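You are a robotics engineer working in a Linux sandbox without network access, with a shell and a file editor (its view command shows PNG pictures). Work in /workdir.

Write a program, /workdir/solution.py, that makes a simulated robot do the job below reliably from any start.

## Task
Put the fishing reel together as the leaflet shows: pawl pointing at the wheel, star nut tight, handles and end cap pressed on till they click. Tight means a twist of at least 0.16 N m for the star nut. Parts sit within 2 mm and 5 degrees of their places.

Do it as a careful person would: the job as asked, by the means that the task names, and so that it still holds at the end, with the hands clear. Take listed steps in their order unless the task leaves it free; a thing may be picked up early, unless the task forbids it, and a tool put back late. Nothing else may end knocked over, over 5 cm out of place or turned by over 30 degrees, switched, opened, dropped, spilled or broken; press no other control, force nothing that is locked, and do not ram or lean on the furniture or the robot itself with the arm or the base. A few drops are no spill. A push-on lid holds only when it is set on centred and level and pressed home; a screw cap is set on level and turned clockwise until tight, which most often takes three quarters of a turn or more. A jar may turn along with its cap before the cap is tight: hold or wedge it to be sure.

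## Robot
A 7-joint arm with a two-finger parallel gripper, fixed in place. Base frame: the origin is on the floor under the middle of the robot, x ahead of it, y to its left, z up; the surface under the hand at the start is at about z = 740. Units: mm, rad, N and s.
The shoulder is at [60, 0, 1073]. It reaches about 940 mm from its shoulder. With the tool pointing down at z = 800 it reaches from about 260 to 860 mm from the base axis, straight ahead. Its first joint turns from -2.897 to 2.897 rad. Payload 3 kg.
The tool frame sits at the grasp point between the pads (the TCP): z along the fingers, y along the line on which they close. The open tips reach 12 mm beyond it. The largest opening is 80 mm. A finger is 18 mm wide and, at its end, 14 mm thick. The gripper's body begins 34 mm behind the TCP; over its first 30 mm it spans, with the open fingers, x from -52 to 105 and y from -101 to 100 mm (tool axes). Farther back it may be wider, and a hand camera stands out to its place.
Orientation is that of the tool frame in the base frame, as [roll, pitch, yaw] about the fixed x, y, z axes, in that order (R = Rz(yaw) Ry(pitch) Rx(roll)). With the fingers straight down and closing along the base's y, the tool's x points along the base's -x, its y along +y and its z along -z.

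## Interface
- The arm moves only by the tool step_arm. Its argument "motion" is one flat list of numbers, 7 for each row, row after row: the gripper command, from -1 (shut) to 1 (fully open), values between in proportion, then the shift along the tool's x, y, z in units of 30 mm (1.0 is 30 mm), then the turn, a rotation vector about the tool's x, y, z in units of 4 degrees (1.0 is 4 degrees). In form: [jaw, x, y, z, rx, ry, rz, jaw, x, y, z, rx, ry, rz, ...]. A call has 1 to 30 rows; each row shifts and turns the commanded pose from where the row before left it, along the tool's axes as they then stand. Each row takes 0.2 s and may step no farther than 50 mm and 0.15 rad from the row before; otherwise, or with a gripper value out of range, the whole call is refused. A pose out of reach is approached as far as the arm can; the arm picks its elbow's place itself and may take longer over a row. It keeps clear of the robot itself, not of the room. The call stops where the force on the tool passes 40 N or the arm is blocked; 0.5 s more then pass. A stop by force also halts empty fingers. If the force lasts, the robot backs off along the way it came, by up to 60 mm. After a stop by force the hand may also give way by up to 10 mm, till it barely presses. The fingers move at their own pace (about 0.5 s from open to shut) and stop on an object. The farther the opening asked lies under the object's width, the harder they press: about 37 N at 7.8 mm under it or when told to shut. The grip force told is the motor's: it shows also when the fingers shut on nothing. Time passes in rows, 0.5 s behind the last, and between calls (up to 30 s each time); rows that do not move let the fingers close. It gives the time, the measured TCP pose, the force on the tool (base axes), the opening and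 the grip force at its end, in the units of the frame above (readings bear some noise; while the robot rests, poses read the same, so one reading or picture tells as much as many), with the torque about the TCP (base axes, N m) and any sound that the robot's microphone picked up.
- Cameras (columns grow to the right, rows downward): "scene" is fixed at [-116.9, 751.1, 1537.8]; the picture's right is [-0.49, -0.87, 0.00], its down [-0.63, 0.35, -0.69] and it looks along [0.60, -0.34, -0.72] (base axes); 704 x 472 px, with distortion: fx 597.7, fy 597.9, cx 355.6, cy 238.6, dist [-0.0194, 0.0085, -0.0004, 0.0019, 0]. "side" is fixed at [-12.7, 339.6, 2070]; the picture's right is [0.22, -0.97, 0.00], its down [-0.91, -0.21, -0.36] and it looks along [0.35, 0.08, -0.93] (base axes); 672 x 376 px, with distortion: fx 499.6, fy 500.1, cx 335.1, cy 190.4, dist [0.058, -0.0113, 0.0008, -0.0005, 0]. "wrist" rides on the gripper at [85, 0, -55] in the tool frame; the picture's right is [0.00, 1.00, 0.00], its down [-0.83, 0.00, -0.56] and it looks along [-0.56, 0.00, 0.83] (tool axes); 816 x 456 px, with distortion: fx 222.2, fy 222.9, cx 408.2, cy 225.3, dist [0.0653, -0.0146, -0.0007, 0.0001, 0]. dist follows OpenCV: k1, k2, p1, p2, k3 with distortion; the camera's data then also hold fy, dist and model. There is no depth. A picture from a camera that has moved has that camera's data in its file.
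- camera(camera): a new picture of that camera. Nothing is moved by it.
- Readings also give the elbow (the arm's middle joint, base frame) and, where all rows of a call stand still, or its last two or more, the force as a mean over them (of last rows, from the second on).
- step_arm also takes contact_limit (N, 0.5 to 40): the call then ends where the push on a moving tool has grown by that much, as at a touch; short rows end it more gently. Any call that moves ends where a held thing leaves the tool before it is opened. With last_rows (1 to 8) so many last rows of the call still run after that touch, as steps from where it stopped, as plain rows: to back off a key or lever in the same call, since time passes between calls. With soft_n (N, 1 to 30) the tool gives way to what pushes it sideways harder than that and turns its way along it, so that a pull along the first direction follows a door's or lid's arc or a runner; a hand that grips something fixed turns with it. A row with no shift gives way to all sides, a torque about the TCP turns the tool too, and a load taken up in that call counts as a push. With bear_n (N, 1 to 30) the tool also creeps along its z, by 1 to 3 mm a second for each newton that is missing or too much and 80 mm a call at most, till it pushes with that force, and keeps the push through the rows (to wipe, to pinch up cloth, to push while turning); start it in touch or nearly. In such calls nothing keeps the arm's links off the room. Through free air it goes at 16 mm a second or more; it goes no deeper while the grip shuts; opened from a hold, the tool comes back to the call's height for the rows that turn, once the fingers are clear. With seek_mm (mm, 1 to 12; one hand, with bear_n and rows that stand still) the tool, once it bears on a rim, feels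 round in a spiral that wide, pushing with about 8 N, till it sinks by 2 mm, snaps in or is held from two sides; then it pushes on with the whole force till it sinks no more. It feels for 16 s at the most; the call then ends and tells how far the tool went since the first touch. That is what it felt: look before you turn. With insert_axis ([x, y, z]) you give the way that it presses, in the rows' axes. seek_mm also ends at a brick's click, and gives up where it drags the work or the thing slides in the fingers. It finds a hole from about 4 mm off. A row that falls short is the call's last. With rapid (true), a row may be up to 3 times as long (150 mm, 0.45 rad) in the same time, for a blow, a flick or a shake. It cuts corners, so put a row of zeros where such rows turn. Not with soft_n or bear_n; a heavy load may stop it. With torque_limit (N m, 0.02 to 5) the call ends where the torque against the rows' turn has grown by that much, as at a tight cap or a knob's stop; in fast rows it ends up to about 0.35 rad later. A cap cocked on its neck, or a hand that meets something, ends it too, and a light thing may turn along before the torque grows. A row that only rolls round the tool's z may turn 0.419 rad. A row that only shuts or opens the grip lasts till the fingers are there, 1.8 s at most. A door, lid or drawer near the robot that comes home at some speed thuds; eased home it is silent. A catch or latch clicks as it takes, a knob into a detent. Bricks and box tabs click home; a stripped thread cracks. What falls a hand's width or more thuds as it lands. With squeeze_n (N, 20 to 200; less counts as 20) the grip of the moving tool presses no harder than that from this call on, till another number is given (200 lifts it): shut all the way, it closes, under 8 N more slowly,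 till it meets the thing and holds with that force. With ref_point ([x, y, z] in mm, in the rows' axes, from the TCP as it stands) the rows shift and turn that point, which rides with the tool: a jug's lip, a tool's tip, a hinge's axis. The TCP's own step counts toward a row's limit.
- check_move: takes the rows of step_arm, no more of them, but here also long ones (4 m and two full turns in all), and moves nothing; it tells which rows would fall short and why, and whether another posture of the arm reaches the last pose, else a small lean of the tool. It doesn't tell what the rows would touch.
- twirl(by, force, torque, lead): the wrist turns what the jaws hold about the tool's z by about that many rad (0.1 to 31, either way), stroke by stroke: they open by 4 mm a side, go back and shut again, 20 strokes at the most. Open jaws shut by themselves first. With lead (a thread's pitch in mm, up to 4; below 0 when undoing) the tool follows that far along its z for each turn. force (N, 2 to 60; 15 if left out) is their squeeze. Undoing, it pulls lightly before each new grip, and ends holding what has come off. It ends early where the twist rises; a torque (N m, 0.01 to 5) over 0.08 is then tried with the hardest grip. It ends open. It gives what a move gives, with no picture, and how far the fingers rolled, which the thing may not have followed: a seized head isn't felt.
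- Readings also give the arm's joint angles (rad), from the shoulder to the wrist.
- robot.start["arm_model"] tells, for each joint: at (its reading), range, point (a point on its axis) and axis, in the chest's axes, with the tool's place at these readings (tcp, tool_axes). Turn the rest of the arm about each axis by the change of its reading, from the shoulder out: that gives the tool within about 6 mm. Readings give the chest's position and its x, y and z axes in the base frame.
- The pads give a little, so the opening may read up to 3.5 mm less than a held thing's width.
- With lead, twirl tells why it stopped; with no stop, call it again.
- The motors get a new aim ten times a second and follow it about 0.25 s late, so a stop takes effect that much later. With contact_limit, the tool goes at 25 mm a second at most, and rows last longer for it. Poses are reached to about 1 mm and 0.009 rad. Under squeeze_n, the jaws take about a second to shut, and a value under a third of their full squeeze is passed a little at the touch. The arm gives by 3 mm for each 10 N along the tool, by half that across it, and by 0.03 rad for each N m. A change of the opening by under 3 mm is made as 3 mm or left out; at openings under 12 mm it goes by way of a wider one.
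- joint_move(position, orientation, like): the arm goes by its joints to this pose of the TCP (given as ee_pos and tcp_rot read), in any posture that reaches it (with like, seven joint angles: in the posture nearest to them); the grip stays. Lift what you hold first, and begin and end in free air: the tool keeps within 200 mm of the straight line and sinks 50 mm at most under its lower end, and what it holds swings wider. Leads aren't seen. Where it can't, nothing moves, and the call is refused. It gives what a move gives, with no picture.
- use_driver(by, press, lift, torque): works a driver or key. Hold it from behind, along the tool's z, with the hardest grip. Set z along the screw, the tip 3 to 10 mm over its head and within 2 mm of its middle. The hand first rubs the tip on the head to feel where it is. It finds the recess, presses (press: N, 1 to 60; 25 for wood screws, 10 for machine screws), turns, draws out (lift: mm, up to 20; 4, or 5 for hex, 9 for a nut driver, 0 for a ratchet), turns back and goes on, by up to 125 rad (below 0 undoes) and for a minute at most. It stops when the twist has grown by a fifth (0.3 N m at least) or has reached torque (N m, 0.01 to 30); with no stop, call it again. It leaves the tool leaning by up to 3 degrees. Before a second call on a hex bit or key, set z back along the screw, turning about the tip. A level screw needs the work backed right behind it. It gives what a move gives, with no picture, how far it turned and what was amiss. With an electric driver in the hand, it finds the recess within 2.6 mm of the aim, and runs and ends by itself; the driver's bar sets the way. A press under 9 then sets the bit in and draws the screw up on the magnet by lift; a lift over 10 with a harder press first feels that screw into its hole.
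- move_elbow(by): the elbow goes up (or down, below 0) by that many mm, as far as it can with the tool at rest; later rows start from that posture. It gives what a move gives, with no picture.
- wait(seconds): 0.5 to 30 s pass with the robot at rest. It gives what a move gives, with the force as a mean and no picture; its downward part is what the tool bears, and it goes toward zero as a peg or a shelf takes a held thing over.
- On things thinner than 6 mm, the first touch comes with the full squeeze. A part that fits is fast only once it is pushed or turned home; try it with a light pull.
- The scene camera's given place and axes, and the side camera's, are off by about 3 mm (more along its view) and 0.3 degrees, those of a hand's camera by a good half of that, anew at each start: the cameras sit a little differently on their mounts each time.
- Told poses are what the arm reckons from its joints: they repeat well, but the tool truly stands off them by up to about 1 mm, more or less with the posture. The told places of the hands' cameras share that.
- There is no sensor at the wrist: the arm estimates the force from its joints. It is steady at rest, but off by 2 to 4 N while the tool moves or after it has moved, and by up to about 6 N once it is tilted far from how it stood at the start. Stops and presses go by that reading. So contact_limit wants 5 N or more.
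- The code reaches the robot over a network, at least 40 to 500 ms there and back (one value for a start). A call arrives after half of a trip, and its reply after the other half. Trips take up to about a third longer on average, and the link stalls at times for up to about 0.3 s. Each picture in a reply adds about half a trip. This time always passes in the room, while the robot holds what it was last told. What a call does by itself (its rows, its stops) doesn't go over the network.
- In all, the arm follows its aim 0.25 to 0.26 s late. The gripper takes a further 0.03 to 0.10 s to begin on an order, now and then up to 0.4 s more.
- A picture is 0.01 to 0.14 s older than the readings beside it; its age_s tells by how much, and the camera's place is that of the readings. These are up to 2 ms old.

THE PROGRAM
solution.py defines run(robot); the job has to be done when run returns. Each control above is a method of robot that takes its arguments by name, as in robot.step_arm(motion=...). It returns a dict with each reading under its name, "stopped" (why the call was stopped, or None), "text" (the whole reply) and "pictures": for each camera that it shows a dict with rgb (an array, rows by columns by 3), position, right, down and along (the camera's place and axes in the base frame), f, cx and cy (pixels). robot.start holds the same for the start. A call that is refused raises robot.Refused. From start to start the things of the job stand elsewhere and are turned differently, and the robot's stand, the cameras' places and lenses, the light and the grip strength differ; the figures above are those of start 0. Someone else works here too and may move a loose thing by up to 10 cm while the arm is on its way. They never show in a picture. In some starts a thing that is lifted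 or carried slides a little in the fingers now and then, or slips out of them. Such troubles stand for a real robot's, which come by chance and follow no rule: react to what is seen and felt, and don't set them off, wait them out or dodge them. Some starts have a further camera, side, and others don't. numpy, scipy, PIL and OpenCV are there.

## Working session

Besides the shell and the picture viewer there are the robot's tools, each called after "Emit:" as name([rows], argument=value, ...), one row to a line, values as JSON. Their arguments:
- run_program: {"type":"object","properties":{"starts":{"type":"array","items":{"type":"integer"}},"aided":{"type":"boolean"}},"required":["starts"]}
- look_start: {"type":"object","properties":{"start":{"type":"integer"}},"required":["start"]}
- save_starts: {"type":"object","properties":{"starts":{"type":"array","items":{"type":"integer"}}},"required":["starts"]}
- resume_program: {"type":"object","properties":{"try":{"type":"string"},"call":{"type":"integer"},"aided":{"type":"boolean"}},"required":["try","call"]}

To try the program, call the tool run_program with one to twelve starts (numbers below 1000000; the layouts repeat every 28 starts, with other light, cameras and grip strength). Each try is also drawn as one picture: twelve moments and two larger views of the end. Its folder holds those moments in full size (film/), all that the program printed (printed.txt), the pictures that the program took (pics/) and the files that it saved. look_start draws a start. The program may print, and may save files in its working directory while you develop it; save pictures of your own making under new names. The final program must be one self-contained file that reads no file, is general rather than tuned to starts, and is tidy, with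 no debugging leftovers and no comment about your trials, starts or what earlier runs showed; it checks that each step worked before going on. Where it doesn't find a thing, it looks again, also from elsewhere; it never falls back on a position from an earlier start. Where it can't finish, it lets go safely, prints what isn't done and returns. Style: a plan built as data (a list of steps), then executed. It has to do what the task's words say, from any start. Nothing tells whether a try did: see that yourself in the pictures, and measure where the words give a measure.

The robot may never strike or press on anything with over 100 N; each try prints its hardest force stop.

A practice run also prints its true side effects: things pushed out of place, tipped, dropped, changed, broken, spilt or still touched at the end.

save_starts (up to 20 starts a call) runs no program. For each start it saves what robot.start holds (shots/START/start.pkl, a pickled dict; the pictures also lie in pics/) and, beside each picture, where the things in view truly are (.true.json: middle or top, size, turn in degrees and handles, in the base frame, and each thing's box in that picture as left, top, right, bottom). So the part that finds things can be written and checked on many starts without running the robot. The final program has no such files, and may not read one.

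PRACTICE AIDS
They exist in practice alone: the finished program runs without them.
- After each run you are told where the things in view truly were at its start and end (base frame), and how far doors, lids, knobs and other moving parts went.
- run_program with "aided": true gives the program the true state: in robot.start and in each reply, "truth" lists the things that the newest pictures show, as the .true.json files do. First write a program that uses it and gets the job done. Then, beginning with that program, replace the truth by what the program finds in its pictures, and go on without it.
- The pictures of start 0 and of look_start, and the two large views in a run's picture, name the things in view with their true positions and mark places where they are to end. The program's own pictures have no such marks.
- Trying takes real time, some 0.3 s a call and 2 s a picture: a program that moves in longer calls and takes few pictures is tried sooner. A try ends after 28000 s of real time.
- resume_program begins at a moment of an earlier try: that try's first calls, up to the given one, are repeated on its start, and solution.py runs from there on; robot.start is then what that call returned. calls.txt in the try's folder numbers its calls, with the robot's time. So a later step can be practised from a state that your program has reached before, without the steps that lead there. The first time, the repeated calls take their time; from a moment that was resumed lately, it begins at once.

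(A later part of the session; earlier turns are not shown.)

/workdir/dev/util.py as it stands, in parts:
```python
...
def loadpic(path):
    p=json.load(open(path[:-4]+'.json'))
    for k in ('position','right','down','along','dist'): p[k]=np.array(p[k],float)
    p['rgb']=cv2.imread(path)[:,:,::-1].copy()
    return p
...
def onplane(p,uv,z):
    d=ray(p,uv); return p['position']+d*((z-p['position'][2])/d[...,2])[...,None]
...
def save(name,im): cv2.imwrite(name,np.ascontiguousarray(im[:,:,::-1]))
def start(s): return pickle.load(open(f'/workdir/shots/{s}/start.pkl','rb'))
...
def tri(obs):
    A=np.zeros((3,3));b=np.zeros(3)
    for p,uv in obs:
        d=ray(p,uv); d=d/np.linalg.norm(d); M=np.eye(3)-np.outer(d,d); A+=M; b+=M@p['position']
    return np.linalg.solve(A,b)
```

View /workdir/viz/a.png

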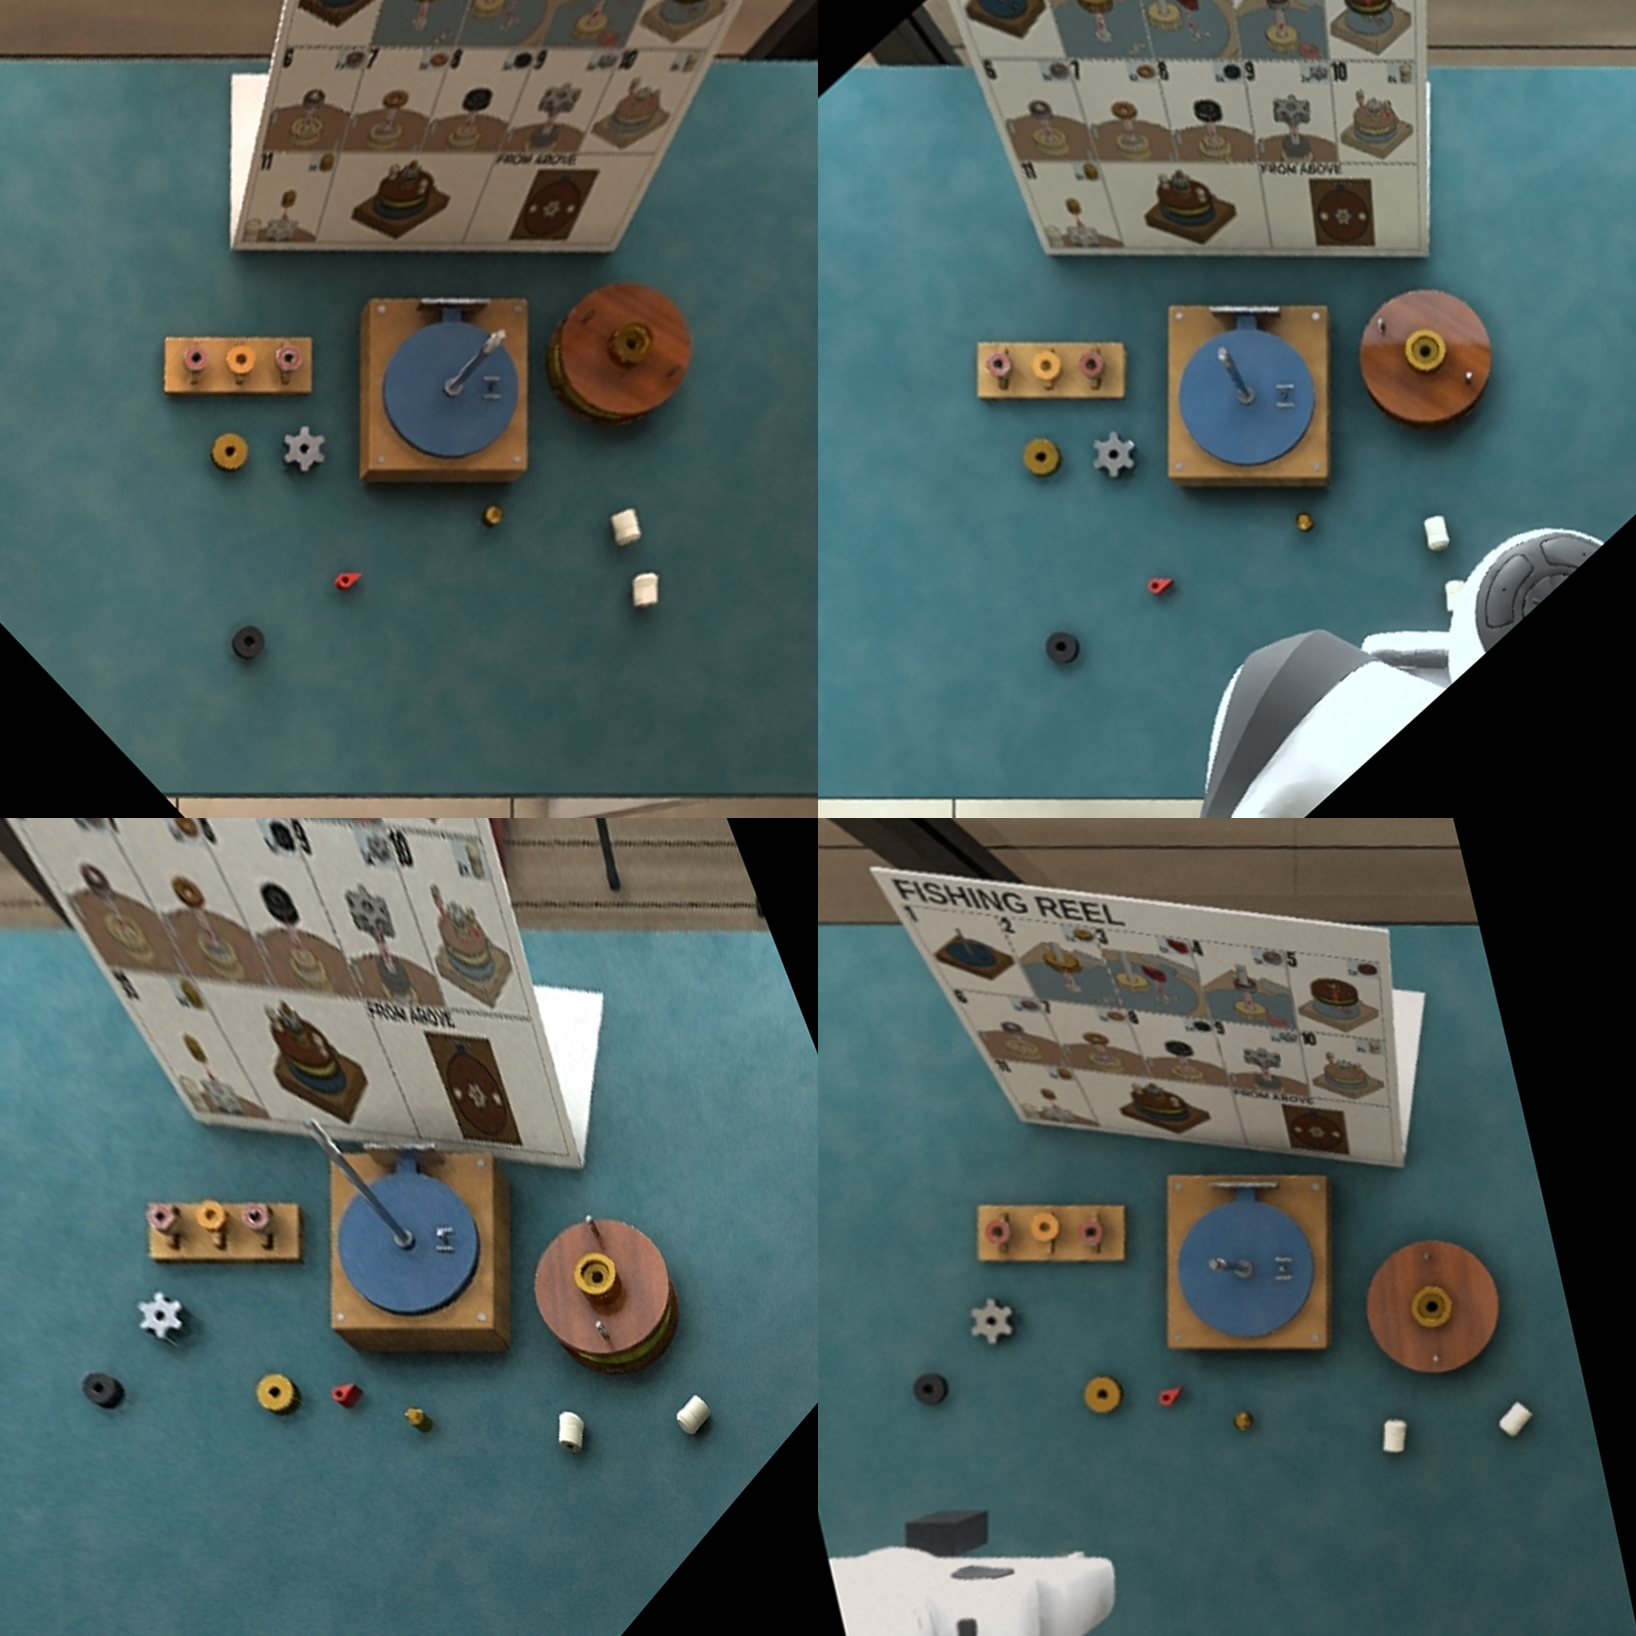

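```bash
cd /workdir; cat > dev/mini.py <<'E'
import numpy as np, cv2, pickle, time
from scipy.spatial.transform import Rotation as Rot
def down(yaw,tilt=0.0):
    return Rot.from_euler('z',yaw,degrees=True).as_matrix()@Rot.from_euler('y',-tilt,degrees=True).as_matrix()@np.diag([-1.,1,-1])
CAM=np.array([85.,0,-55]); ALONG=np.array([-.5619,0,.8272])
class Arm:
    def __init__(s,robot):
        s.r=robot; s.last=robot.start; s.jaw=1.0; s.n=0
    @property
    def p(s): return np.array(s.last['ee_pos'],float)
    @property
    def R(s): return Rot.from_euler('xyz',s.last['tcp_rot']).as_matrix()
    def log(s,tag=''):
        l=s.last
        print(tag,'t',l['clock'],'p',l['ee_pos'],'rot',l['tcp_rot'],'F',l['contact_force'],'T',l['wrist_torque'],'w',l['gripper_width'],'g',l['grip_force'],'stop',l['stopped'],{k:v for k,v in l.items() if 'sound' in k or 'hear' in k})
    def rows(s,p,R,step=40,ang=0.12):
        p0,R0=s.p,s.R
        rv=Rot.from_matrix(R0.T@R).as_rotvec()
        n=max(1,int(np.ceil(max(np.linalg.norm(p-p0)/step,np.linalg.norm(rv)/ang))))
        out=[];Rk=R0
        for k in range(n):
            out.append([s.jaw,*(Rk.T@(p-p0)/n/30),*(np.degrees(rv/n)/4)])
            Rk=Rk@Rot.from_rotvec(rv/n).as_matrix()
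        return out
    def send(s,rows,**kw):
        for i in range(0,len(rows),30):
            s.last=s.r.step_arm(motion=[float(v) for r in rows[i:i+30] for v in r],**kw)
            if s.last['stopped']: break
        return s.last
    def go(s,p,R=None,step=40,ang=0.12,**kw):
        R=s.R if R is None else R
        return s.send(s.rows(np.array(p,float),R,step,ang),**kw)
    def grip(s,w,n=4,**kw):
        s.jaw=w/40-1
        return s.send([[s.jaw,0,0,0,0,0,0]]*n,**kw)
    def look(s,target,dist,R):
        s.go(np.array(target)-R@ALONG*dist-R@CAM,R)
        return s.pic()
    def pic(s,c='wrist'):
        return s.r.camera(camera=c)['pictures'][c]
E
cat > dev/e1.py <<'E'
def run(robot):
    a=Arm(robot)
    print(robot.start.get('truth'))
    a.go([550,-20,1050],down(0)); print(a.last['text'], list(a.last), list(a.last['pictures']))
    R=down(0,28)
    for z in (980,880):
        for y in (120,-10,-140):
            x=875+(z-740)*0.40
            a.look([x,y,z],175,R); a.log()
    a.go([650,0,1000],down(0))
    for tgt,d,R in (([715,-40,800],200,down(0)),([715,-40,800],190,down(0,25)),([715,-40,800],190,down(70,10)),([740,190,755],150,down(0)),([740,190,755],150,down(60,20)),([645,160,745],140,down(0)),([506,68,745],130,down(0)),([437,178,745],130,down(0)),([574,-88,745],140,down(0)),([561,-232,750],130,down(0,10)),([493,-254,750],130,down(0,10)),([747,-220,780],160,down(0))):
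        a.go(a.p+[0,0,60]); 
        q=np.array(tgt)-R@ALONG*d-R@CAM
        a.go([q[0],q[1],max(a.p[2],q[2])],R)
        a.look(tgt,d,R); a.log()
E
cat dev/mini.py dev/e1.py > solution.py
```

```text
(no output)
```

Emit:
run_program(starts=[27], aided=true)

```text
start 27: the program ran to its end; ended at 74 s after 62 calls; force stops 0; side effects: none; picture: runs/004_start27/film.png
truly, at the start (base frame, mm): toothed click wheel middle [645.0, 200.0, 745.0], turned 18.0 degrees; ball bearing middle [740.0, 240.0, 759.0], turned -90.0 degrees; wooden spool middle [747.0, -220.0, 763.0], turned 58.0 degrees; ball bearing middle [740.0, 140.0, 759.0], turned -90.0 degrees; leather drag washer middle [740.0, 190.0, 757.0], turned -90.0 degrees; black drag collar middle [437.0, 178.0, 744.0], turned 38.0 degrees; red pawl middle [506.0, 68.0, 746.0], turned 111.0 degrees; star nut middle [646.0, 119.0, 746.0], turned 0.0 degrees; brass end cap middle [574.0, -88.0, 749.0], turned -52.0 degrees; cream handle middle [561.0, -232.0, 751.0], turned 12.0 degrees; cream handle middle [493.0, -254.0, 751.0], turned -177.0 degrees
truly, at the end (base frame, mm): toothed click wheel middle [645.0, 200.0, 745.0], turned 18.0 degrees; ball bearing middle [740.0, 240.0, 759.0], turned -90.0 degrees; wooden spool middle [747.0, -220.0, 763.0], turned 58.0 degrees; ball bearing middle [740.0, 140.0, 759.0], turned -90.0 degrees; leather drag washer middle [740.0, 190.0, 757.0], turned -90.0 degrees; black drag collar middle [437.0, 178.0, 744.0], turned 38.0 degrees; red pawl middle [506.0, 68.0, 746.0], turned 111.0 degrees; star nut middle [646.0, 119.0, 746.0], turned 0.0 degrees; brass end cap middle [574.0, -88.0, 749.0], turned -52.0 degrees; cream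 handle middle [561.0, -232.0, 751.0], turned 12.0 degrees; cream handle middle [493.0, -254.0, 751.0], turned -177.0 degrees; reel leaflet middle [964.0, -13.0, 873.0], turned -90.0 degrees
', 'clock', 'ee_pos', 'tcp_rot', 'contact_force', 'wrist_torque', 'gripper_width', 'grip_force', 'joint angles', 'elbow', "joints allow a turn about the tool's z of", 'chest position', 'chest axes', 'truth', 'pictures'] []
 t 6.6 p [917.7, 121.1, 1053.1] rot [3.14, 0.485, 3.14] F [-2.1, 0.7, 1.2] T [0.06, -0.24, -0.05] w 80.0 g 0.1 stop None {}
 t 9.0 p [917.4, -9.3, 1052.7] rot [-3.137, 0.492, -3.138] F [-1.9, 0.8, 1.0] T [0.12, -0.25, -0.14] w 80.0 g 0.1 stop None {}
 t 10.7 p [916.7, -139.2, 1052.3] rot [3.135, 0.492, 3.14] F [-2.4, 1.2, 1.9] T [0.04, -0.22, -0.09] w 80.0 g 0.1 stop None {}
 t 13.1 p [877.5, 117.8, 952.7] rot [-3.14, 0.486, 3.14] F [-3.0, 0.2, 1.2] T [0.26, -0.24, 0.01] w 80.0 g 0.1 stop None {}
 t 15.0 p [876.8, -9.5, 954.0] rot [-3.141, 0.486, 3.14] F [-1.7, 1.4, 2.0] T [0.08, -0.11, -0.07] w 80.0 g 0.1 stop None {}
 t 16.8 p [877.7, -139.5, 952.1] rot [-3.141, 0.485, 3.141] F [-2.1, 1.7, -0.4] T [0.12, -0.24, -0.09] w 80.0 g 0.0 stop None {}
 t 23.5 p [688.0, -39.8, 910.2] rot [-3.14, 0.0, 3.14] F [-0.9, -0.3, -0.2] T [0.17, -0.16, 0.05] w 80.0 g 0.0 stop None {}
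 t 27.6 p [651.3, -40.3, 883.6] rot [-3.138, 0.431, -3.14] F [-1.2, 1.4, 1.0] T [0.09, -0.13, -0.12] w 80.0 g 0.1 stop None {}
 t 32.7 p [702.7, -76.5, 896.7] rot [-3.138, 0.176, -1.922] F [-1.2, 0.2, 2.8] T [0.09, -0.14, -0.03] w 80.0 g 0.1 stop None {}
 t 38.3 p [740.9, 191.2, 824.4] rot [3.136, -0.005, -3.136] F [-0.6, 0.8, 0.6] T [-0.01, -0.08, 0.07] w 80.0 g 0.1 stop None {}
 t 43.4 p [728.2, 170.5, 820.4] rot [3.138, 0.356, -2.101] F [-0.7, 0.5, 1.7] T [-0.02, -0.08, -0.03] w 80.0 g 0.1 stop None {}
 t 50.0 p [651.0, 159.0, 806.3] rot [-3.14, -0.002, -3.138] F [-0.9, 0.8, -0.2] T [0.01, -0.12, -0.04] w 80.0 g 0.2 stop None {}
 t 54.0 p [518.1, 68.0, 798.4] rot [-3.138, -0.002, -3.138] F [-0.9, 0.3, 0.9] T [0.04, -0.1, 0.01] w 80.0 g 0.0 stop None {}
 t 57.8 p [449.9, 177.7, 797.4] rot [3.133, 0.002, 3.14] F [-1.4, 0.4, 1.7] T [0.0, -0.21, -0.04] w 80.0 g 0.0 stop None {}
 t 62.3 p [580.1, -88.7, 806.0] rot [-3.133, 0.0, 3.138] F [-0.2, 0.1, 0.8] T [0.05, 0.0, -0.06] w 80.0 g 0.1 stop None {}
 t 66.0 p [563.7, -231.5, 803.6] rot [-3.141, 0.177, -3.142] F [-0.7, -0.5, 1.4] T [0.14, -0.03, 0.01] w 80.0 g 0.1 stop None {}
 t 69.5 p [495.5, -253.8, 803.9] rot [-3.141, 0.171, 3.141] F [-0.2, -0.7, 0.0] T [0.28, -0.09, 0.04] w 80.0 g 0.1 stop None {}
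 t 73.6 p [741.8, -219.8, 857.5] rot [-3.142, 0.003, -3.138] F [0.5, 0.8, 0.5] T [0.03, 0.07, -0.05] w 80.0 g 0.0 stop None {}
```

```bash
cd /workdir; ls runs/004_start27 runs/004_start27/pics; head -c 3500 runs/004_start27/printed.txt | tail -c 1700; head -5 runs/004_start27/calls.txt; cat > /tmp/a.py <<'E'
import sys; sys.path.insert(0,'dev')
from util import *
fs=sorted(f for f in glob.glob('runs/004_start27/pics/*wrist.png'))
print(fs)
fs=[f for f in fs if '000_' not in f]
ims=[loadpic(f)['rgb'][::-1,::-1] for f in fs[:6]]
ims=[cv2.resize(i[120:456,170:650],None,fx=1.4,fy=1.4,interpolation=cv2.INTER_CUBIC) for i in ims]
save('viz/a.png',np.vstack([np.hstack(ims[:3]),np.hstack(ims[3:])]))
E
python3 /tmp/a.py
```

```text
runs/004_start27:
calls.txt
film
film.png
pics
printed.txt
solution.py

runs/004_start27/pics:
000_scene.json
000_scene.png
000_side.json
000_side.png
000_wrist.json
000_wrist.png
004_wrist.json
004_wrist.png
006_wrist.json
006_wrist.png
008_wrist.json
008_wrist.png
011_wrist.json
011_wrist.png
013_wrist.json
013_wrist.png
015_wrist.json
015_wrist.png
021_wrist.json
021_wrist.png
026_wrist.json
026_wrist.png
031_wrist.json
031_wrist.png
036_wrist.json
036_wrist.png
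041_wrist.json
041_wrist.png
046_wrist.json
046_wrist.png
051_wrist.json
051_wrist.png
055_wrist.json
055_wrist.png
060_wrist.json
060_wrist.png
065_wrist.json
065_wrist.png
069_wrist.json
069_wrist.png
074_wrist.json
074_wrist.png
997, 0.026]
elbow: [94.0, -26.1, 1396.9]
joints allow a turn about the tool's z of: [2.094, -4.363]
chest position: [0.0, 0.0, 1073.0]
chest axes: [[1.0, 0.0, 0.0], [0.0, 1.0, 0.0], [0.0, 0.0, 1.0]] ['stopped', 'text', 'clock', 'ee_pos', 'tcp_rot', 'contact_force', 'wrist_torque', 'gripper_width', 'grip_force', 'joint angles', 'elbow', "joints allow a turn about the tool's z of", 'chest position', 'chest axes', 'truth', 'pictures'] []
 t 6.6 p [917.7, 121.1, 1053.1] rot [3.14, 0.485, 3.14] F [-2.1, 0.7, 1.2] T [0.06, -0.24, -0.05] w 80.0 g 0.1 stop None {}
 t 9.0 p [917.4, -9.3, 1052.7] rot [-3.137, 0.492, -3.138] F [-1.9, 0.8, 1.0] T [0.12, -0.25, -0.14] w 80.0 g 0.1 stop None {}
 t 10.7 p [916.7, -139.2, 1052.3] rot [3.135, 0.492, 3.14] F [-2.4, 1.2, 1.9] T [0.04, -0.22, -0.09] w 80.0 g 0.1 stop None {}
 t 13.1 p [877.5, 117.8, 952.7] rot [-3.14, 0.486, 3.14] F [-3.0, 0.2, 1.2] T [0.26, -0.24, 0.01] w 80.0 g 0.1 stop None {}
 t 15.0 p [876.8, -9.5, 954.0] rot [-3.141, 0.486, 3.14] F [-1.7, 1.4, 2.0] T [0.08, -0.11, -0.07] w 80.0 g 0.1 stop None {}
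 t 16.8 p [877.7, -139.5, 952.1] rot [-3.141, 0.485, 3.141] F [-2.1, 1.7, -0.4] T [0.12, -0.24, -0.09] w 80.0 g 0.0 stop None {}
 t 23.5 p [688.0, -39.8, 910.2] rot [-3.14, 0.0, 3.14] F [-0.9, -0.3, -0.2] T [0.17, -0.16, 0.05] w 80.0 g 0.0 stop None {}
 t 27.6 p [651.3, -40.3, 883.6] rot [-3.138, 0.431, -3.14] F [-1.2, 1.4, 1.0] T [0.09, -0.13, -0.12] w 80.0 g 0.1 stop None {}
 t 32.7 p [702.7, -76.5, 896.7] rot [-3.138, 0.176, -1.922] F [-1.2, 0.2, 2.8] T [0.09, -0.14, -0.03] w 80.0 g 0.1 stop None {}
 t 38.3 p [740.9, 191.2, 824.4] rot [3.136, -0.005, -3.136] F [-0.6, 0.8, 0.6] T [-0.01, -0.08, 0.07] w 80.0 g 0.1 stop None {1 3.2 s step_arm
2 6.6 s step_arm
3 6.7 s camera
4 9.0 s step_arm
5 9.2 s camera
['runs/004_start27/pics/000_wrist.png', 'runs/004_start27/pics/004_wrist.png', 'runs/004_start27/pics/006_wrist.png', 'runs/004_start27/pics/008_wrist.png', 'runs/004_start27/pics/011_wrist.png', 'runs/004_start27/pics/013_wrist.png', 'runs/004_start27/pics/015_wrist.png', 'runs/004_start27/pics/021_wrist.png', 'runs/004_start27/pics/026_wrist.png', 'runs/004_start27/pics/031_wrist.png', 'runs/004_start27/pics/036_wrist.png', 'runs/004_start27/pics/041_wrist.png', 'runs/004_start27/pics/046_wrist.png', 'runs/004_start27/pics/051_wrist.png', 'runs/004_start27/pics/055_wrist.png', 'runs/004_start27/pics/060_wrist.png', 'runs/004_start27/pics/065_wrist.png', 'runs/004_start27/pics/069_wrist.png', 'runs/004_start27/pics/074_wrist.png']
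```

View /workdir/viz/a.png

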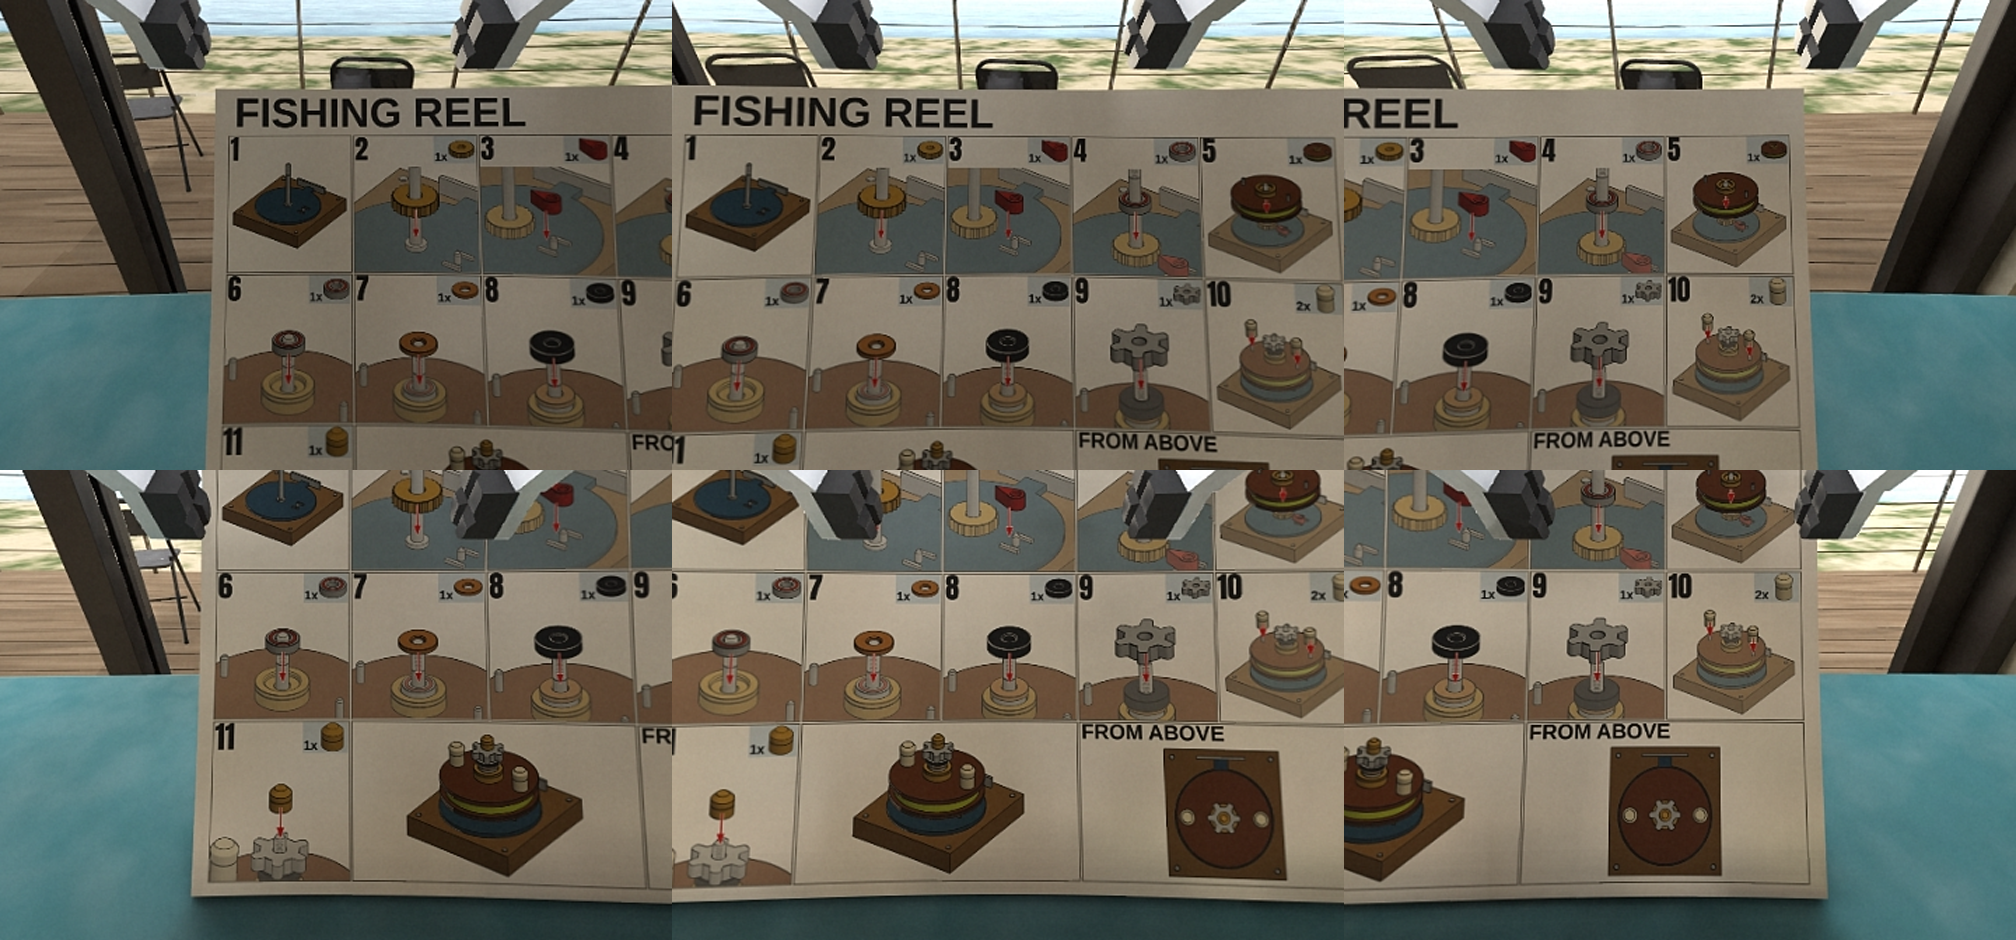

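```bash
cd /workdir; cat > /tmp/a.py <<'E'
import sys; sys.path.insert(0,'dev')
from util import *
fs=sorted(f for f in glob.glob('runs/004_start27/pics/*wrist.png'))[7:]
ims=[loadpic(f)['rgb'][::-1,::-1] for f in fs]
ims=[cv2.resize(i[130:330,308:508],None,fx=3,fy=3,interpolation=cv2.INTER_CUBIC) for i in ims]
save('viz/a.png',np.vstack([np.hstack(ims[:3]),np.hstack(ims[3:6])]))
ims=[loadpic(f)['rgb'][::-1,::-1] for f in fs]
ims=[cv2.resize(i[180:280,358:458],None,fx=6,fy=6,interpolation=cv2.INTER_CUBIC) for i in ims[:-1]]+[cv2.resize(ims[-1][130:330,308:508],None,fx=3,fy=3,interpolation=cv2.INTER_CUBIC)]
save('viz/b.png',np.vstack([np.hstack(ims[6:9]),np.hstack(ims[9:12])]))
E
python3 /tmp/a.py
```

```text
(no output)
```

View /workdir/viz/a.png

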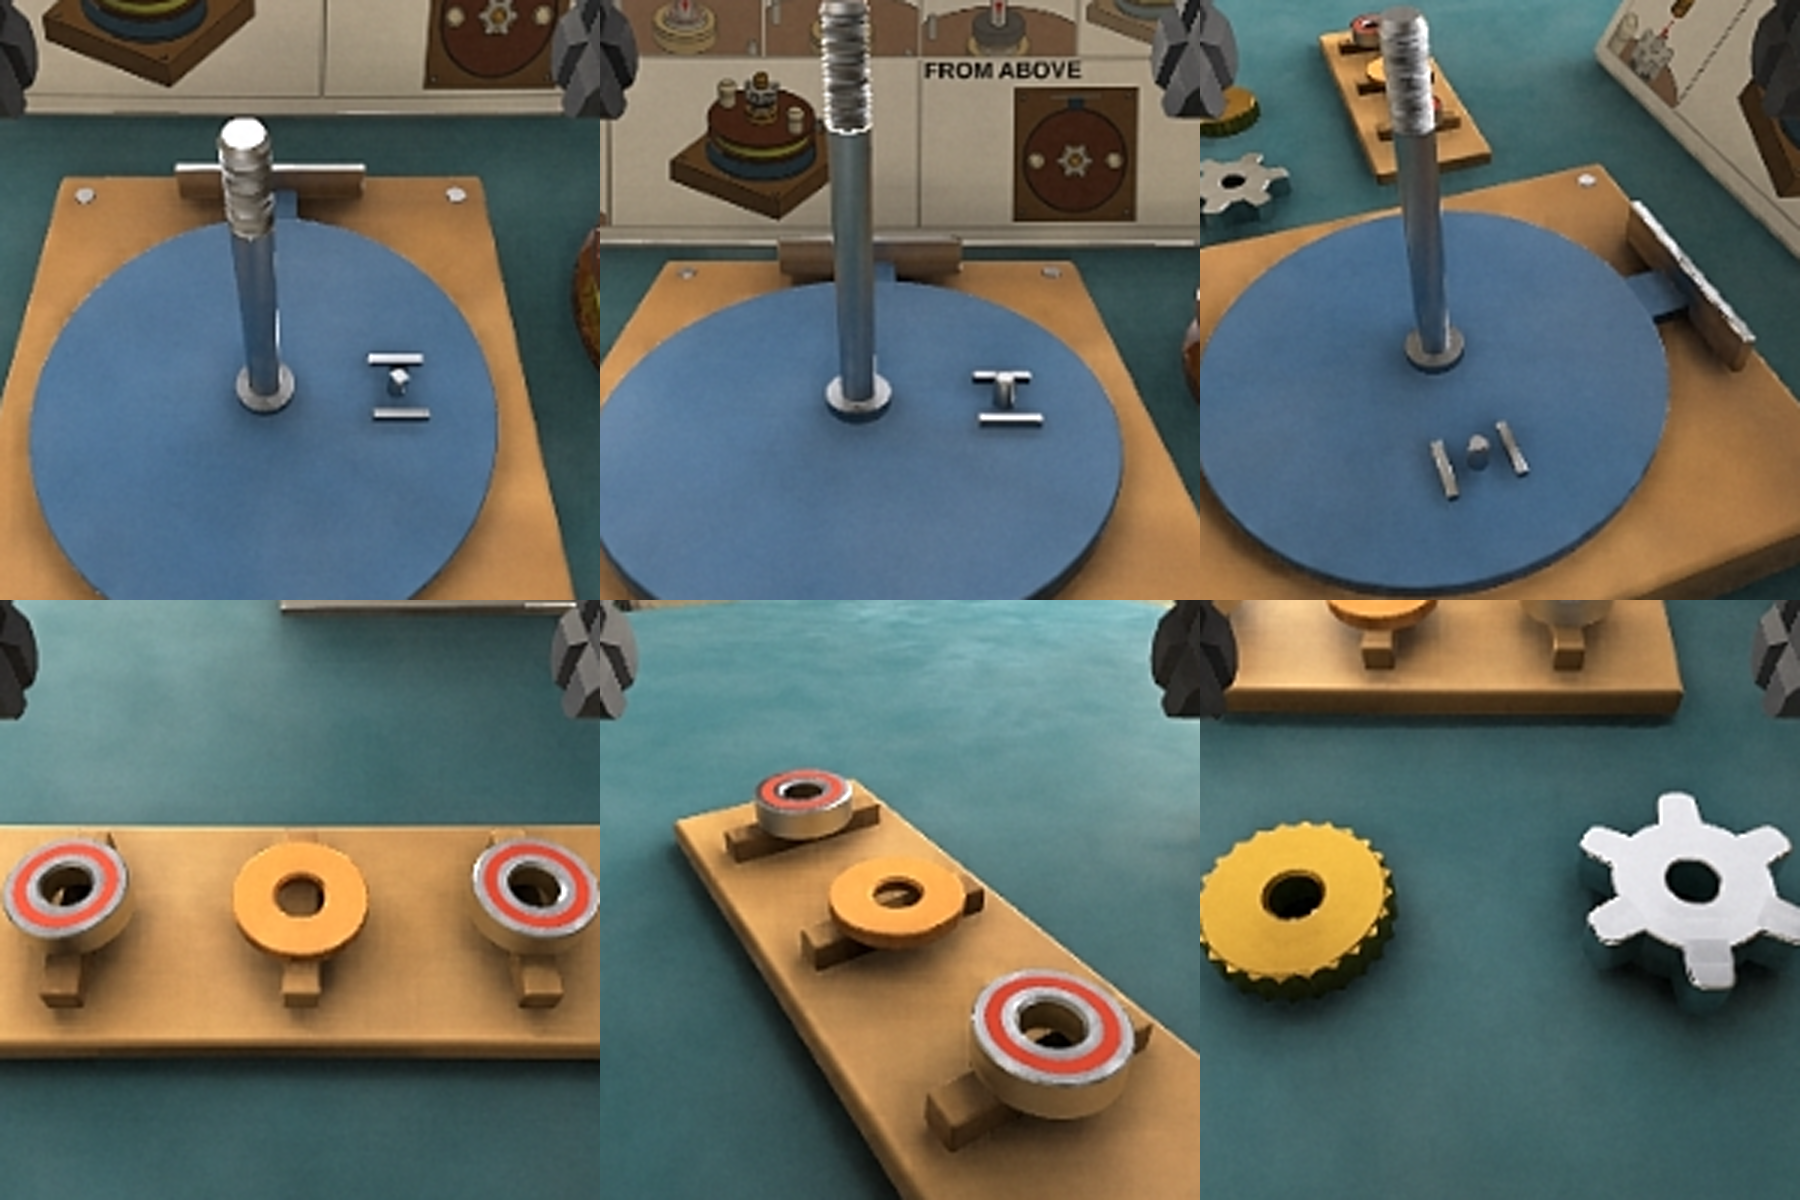

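View /workdir/viz/b.png

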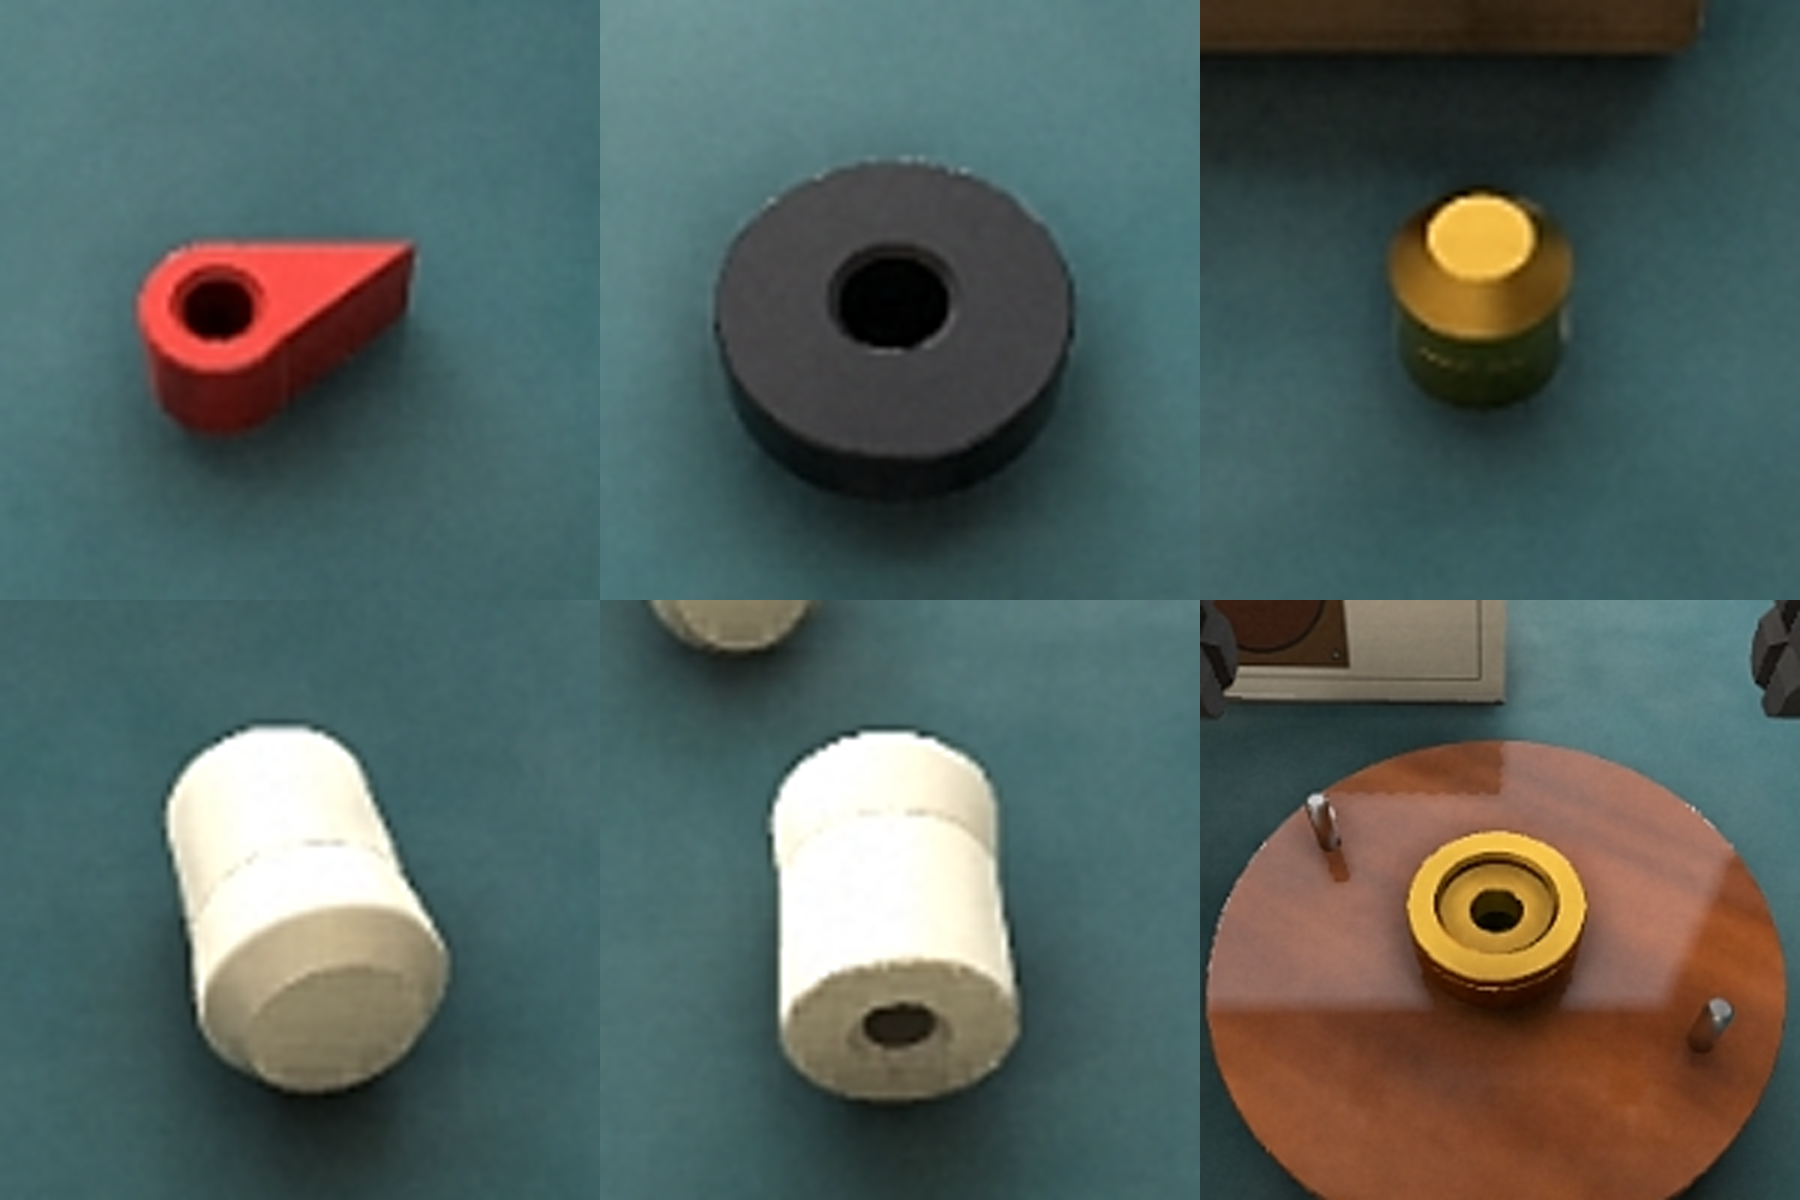

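```bash
cd /workdir; cat > /tmp/a.py <<'E'
import sys; sys.path.insert(0,'dev')
from util import *
np.set_printoptions(precision=1,suppress=True)
P={n:loadpic(f'runs/004_start27/pics/{n:03d}_wrist.png') for n in (21,26,31,36,41,46,51,55,60,65,69,74)}
def uv(x,y): return (815-(308+(x+.5)/3-.5),455-(130+(y+.5)/3-.5))
def uv6(x,y): return (815-(358+(x+.5)/6-.5),455-(180+(y+.5)/6-.5))
def T(name,*o): print(name,tri([(P[n],uv(x,y)) for n,x,y in o]))
T('top',(21,245,131),(31,205,18))
T('ring',(21,266,386),(26,258,393),(31,234,349))
T('thread',(21,252,222),(26,247,125),(31,214,128))
T('pin',(21,401,374),(26,407,376),(31,278,440))
T('g1a',(21,369,357),(26,374,375),(31,301,424))
T('g1b',(21,422,357),(26,430,375),(31,324,468))
T('g2a',(21,374,412),(26,380,417),(31,235,442))
T('g2b',(21,428,412),(26,442,417),(31,253,491))
T('screw',(21,456,194),(26,451,272),(31,387,181))
T('foot',(21,364,167),(26,362,240),(31,550,337))
T('foot',(21,177,167),(26,180,240),(31,438,203))
T('corner',(21,481,178),(26,472,262),(31,400,165))
T('washer',(36,300,297),(41,298,289))
T('bearing',(36,537,283),(41,454,422))
T('ridge',(36,301,987),(41,208,341))
for z in (768,770,772): print(z,[onplane(P[21],uv(*q),z) for q in ((30,420),(497,420),(290,222))])
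print('spool hub',[onplane(P[74],uv(*q),787) for q in ((208,308),(387,308),(297,231),(297,382),(235,303),(358,303))])
print('spool pins',[[onplane(P[74],uv(*q),z) for q in ((116,202),(519,409))] for z in (783,787)],[[onplane(P[74],uv(*q),z) for q in ((130,245),(502,441),(8,400),(585,400),(297,141))] for z in (769,771,773)])
print('pawl',[onplane(P[51],uv6(*q),752) for q in ((218,300),(414,243),(172,300),(263,300),(182,310),(252,310))])
print('collar',[onplane(P[55],uv6(*q),749) for q in ((116,305),(474,305),(228,297),(360,297),(238,300),(350,300))])
print('cap',[onplane(P[60],uv6(*q),758) for q in ((228,236),(335,236))],[onplane(P[60],uv6(*q),753) for q in ((190,268),(373,268))])
E
python3 /tmp/a.py; python3 -c "
import json
for t in json.load(open('/workdir/shots/27/pics/000_side.true.json'))['things']: print(t)"
```

```text
top [700.7 -30.4 877.6]
ring [699.6 -30.6 775.6]
thread [700.1 -30.1 852.8]
pin [699.8 -72.  782.8]
g1a [709.7 -64.1 775.2]
g1b [709.6 -80.5 776. ]
g2a [690.2 -63.9 776. ]
g2b [690.  -80.3 776.6]
screw [715.6 -75.8 837.4]
foot [788.6 -66.3 782.2]
foot [790.1   5.4 780.9]
corner [714.8 -80.5 843. ]
washer [739.6 189.6 756.9]
bearing [739.9 138.6 760.9]
ridge [672.6 172.  787.2]
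768 [array([691.7,  43.6, 768. ]), array([ 691.2, -103.4,  768. ]), array([773.4, -37.8, 768. ])]
770 [array([690.8,  42.8, 770. ]), array([ 690.3, -102.8,  770. ]), array([771.6, -37.8, 770. ])]
772 [array([689.9,  41.9, 772. ]), array([ 689.4, -102.1,  772. ]), array([769.9, -37.8, 772. ])]
spool hub [array([ 740.1, -200.3,  787. ]), array([ 740.2, -240.6,  787. ]), array([ 762.7, -220.3,  787. ]), array([ 721.6, -220.4,  787. ]), array([ 741.5, -206.3,  787. ]), array([ 741.5, -234.1,  787. ])]
spool pins [[array([ 775.6, -173.5,  783. ]), array([ 717.6, -266.8,  783. ])], [array([ 771.9, -174.9,  787. ]), array([ 715.7, -265.4,  787. ])]] [[array([ 772.8, -174.5,  769. ]), array([ 716.4, -266.5,  769. ]), array([ 726.4, -153.1,  769. ]), array([ 726.6, -287.4,  769. ]), array([ 814. , -220.2,  769. ])], [array([ 771.1, -175.2,  771. ]), array([ 715.5, -265.9,  771. ]), array([ 725.4, -154. ,  771. ]), array([ 725.7, -286.5,  771. ]), array([ 811.8, -220.2,  771. ])], [array([ 769.5, -175.8,  773. ]), array([ 714.7, -265.3,  773. ]), array([ 724.5, -155. ,  773. ]), array([ 724.7, -285.6,  773. ]), array([ 809.6, -220.2,  773. ])]]
pawl [array([501.8,  73.9, 752. ]), array([508.4,  55.7, 752. ]), array([501.8,  78.1, 752. ]), array([501.8,  69.8, 752. ]), array([500.7,  77.1, 752. ]), array([500.7,  70.8, 752. ])]
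collar [array([434.6, 194.6, 749. ]), array([434.3, 161.3, 749. ]), array([435.4, 184.2, 749. ]), array([435.3, 171.9, 749. ]), array([435.1, 183.3, 749. ]), array([435. , 172.8, 749. ])]
cap [array([572.2, -83.1, 758. ]), array([572.2, -93.4, 758. ])] [array([572. , -79.2, 753. ]), array([572.1, -97.3, 753. ])]
{'name': 'toothed click wheel', 'centre': [645.0, 200.0, 745.0], 'size': [37.0, 37.0, 10.0], 'yaw': 18.0, 'tilt': 0, 'foot_top_z': [740.0, 750.0], 'box': [283, 142, 301, 159]}
{'name': 'ball bearing', 'centre': [740.0, 240.0, 759.0], 'size': [26.0, 26.0, 8.0], 'yaw': -90.0, 'tilt': 0, 'foot_top_z': [755.0, 763.0], 'box': [301, 106, 313, 117]}
{'name': 'wooden spool', 'centre': [747.0, -220.0, 763.0], 'size': [140.0, 140.0, 47.0], 'yaw': 58.0, 'tilt': 0, 'foot_top_z': [740.0, 787.0], 'box': [432, 202, 503, 269]}
{'name': 'ball bearing', 'centre': [740.0, 140.0, 759.0], 'size': [26.0, 26.0, 8.0], 'yaw': -90.0, 'tilt': 0, 'foot_top_z': [755.0, 763.0], 'box': [333, 130, 344, 142]}
{'name': 'leather drag washer', 'centre': [740.0, 190.0, 757.0], 'size': [30.0, 30.0, 4.0], 'yaw': -90.0, 'tilt': 0, 'foot_top_z': [755.0, 759.0], 'box': [316, 118, 329, 130]}
{'name': 'black drag collar', 'centre': [437.0, 178.0, 744.0], 'size': [34.0, 34.0, 9.0], 'yaw': 38.0, 'tilt': 0, 'foot_top_z': [740.0, 749.0], 'box': [223, 211, 240, 227]}
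{'name': 'red pawl', 'centre': [506.0, 68.0, 746.0], 'size': [27.0, 14.0, 12.0], 'yaw': 111.0, 'tilt': 0, 'foot_top_z': [740.0, 752.0], 'box': [284, 223, 296, 232]}
{'name': 'star nut', 'centre': [646.0, 119.0, 746.0], 'size': [48.0, 44.0, 13.0], 'yaw': 0.0, 'tilt': 0, 'foot_top_z': [740.0, 753.0], 'box': [307, 161, 328, 181]}
{'name': 'brass end cap', 'centre': [574.0, -88.0, 749.0], 'size': [18.0, 18.0, 18.0], 'yaw': -52.0, 'tilt': 0, 'foot_top_z': [740.0, 758.0], 'box': [362, 248, 370, 258]}
{'name': 'cream handle', 'centre': [561.0, -232.0, 751.0], 'size': [23.0, 23.0, 31.0], 'yaw': 12.0, 'tilt': 88, 'foot_top_z': [739.0, 763.0], 'box': [408, 295, 425, 314]}
{'name': 'cream handle', 'centre': [493.0, -254.0, 751.0], 'size': [23.0, 23.0, 31.0], 'yaw': -177.0, 'tilt': 88, 'foot_top_z': [739.0, 763.0], 'box': [394, 329, 412, 344]}
```

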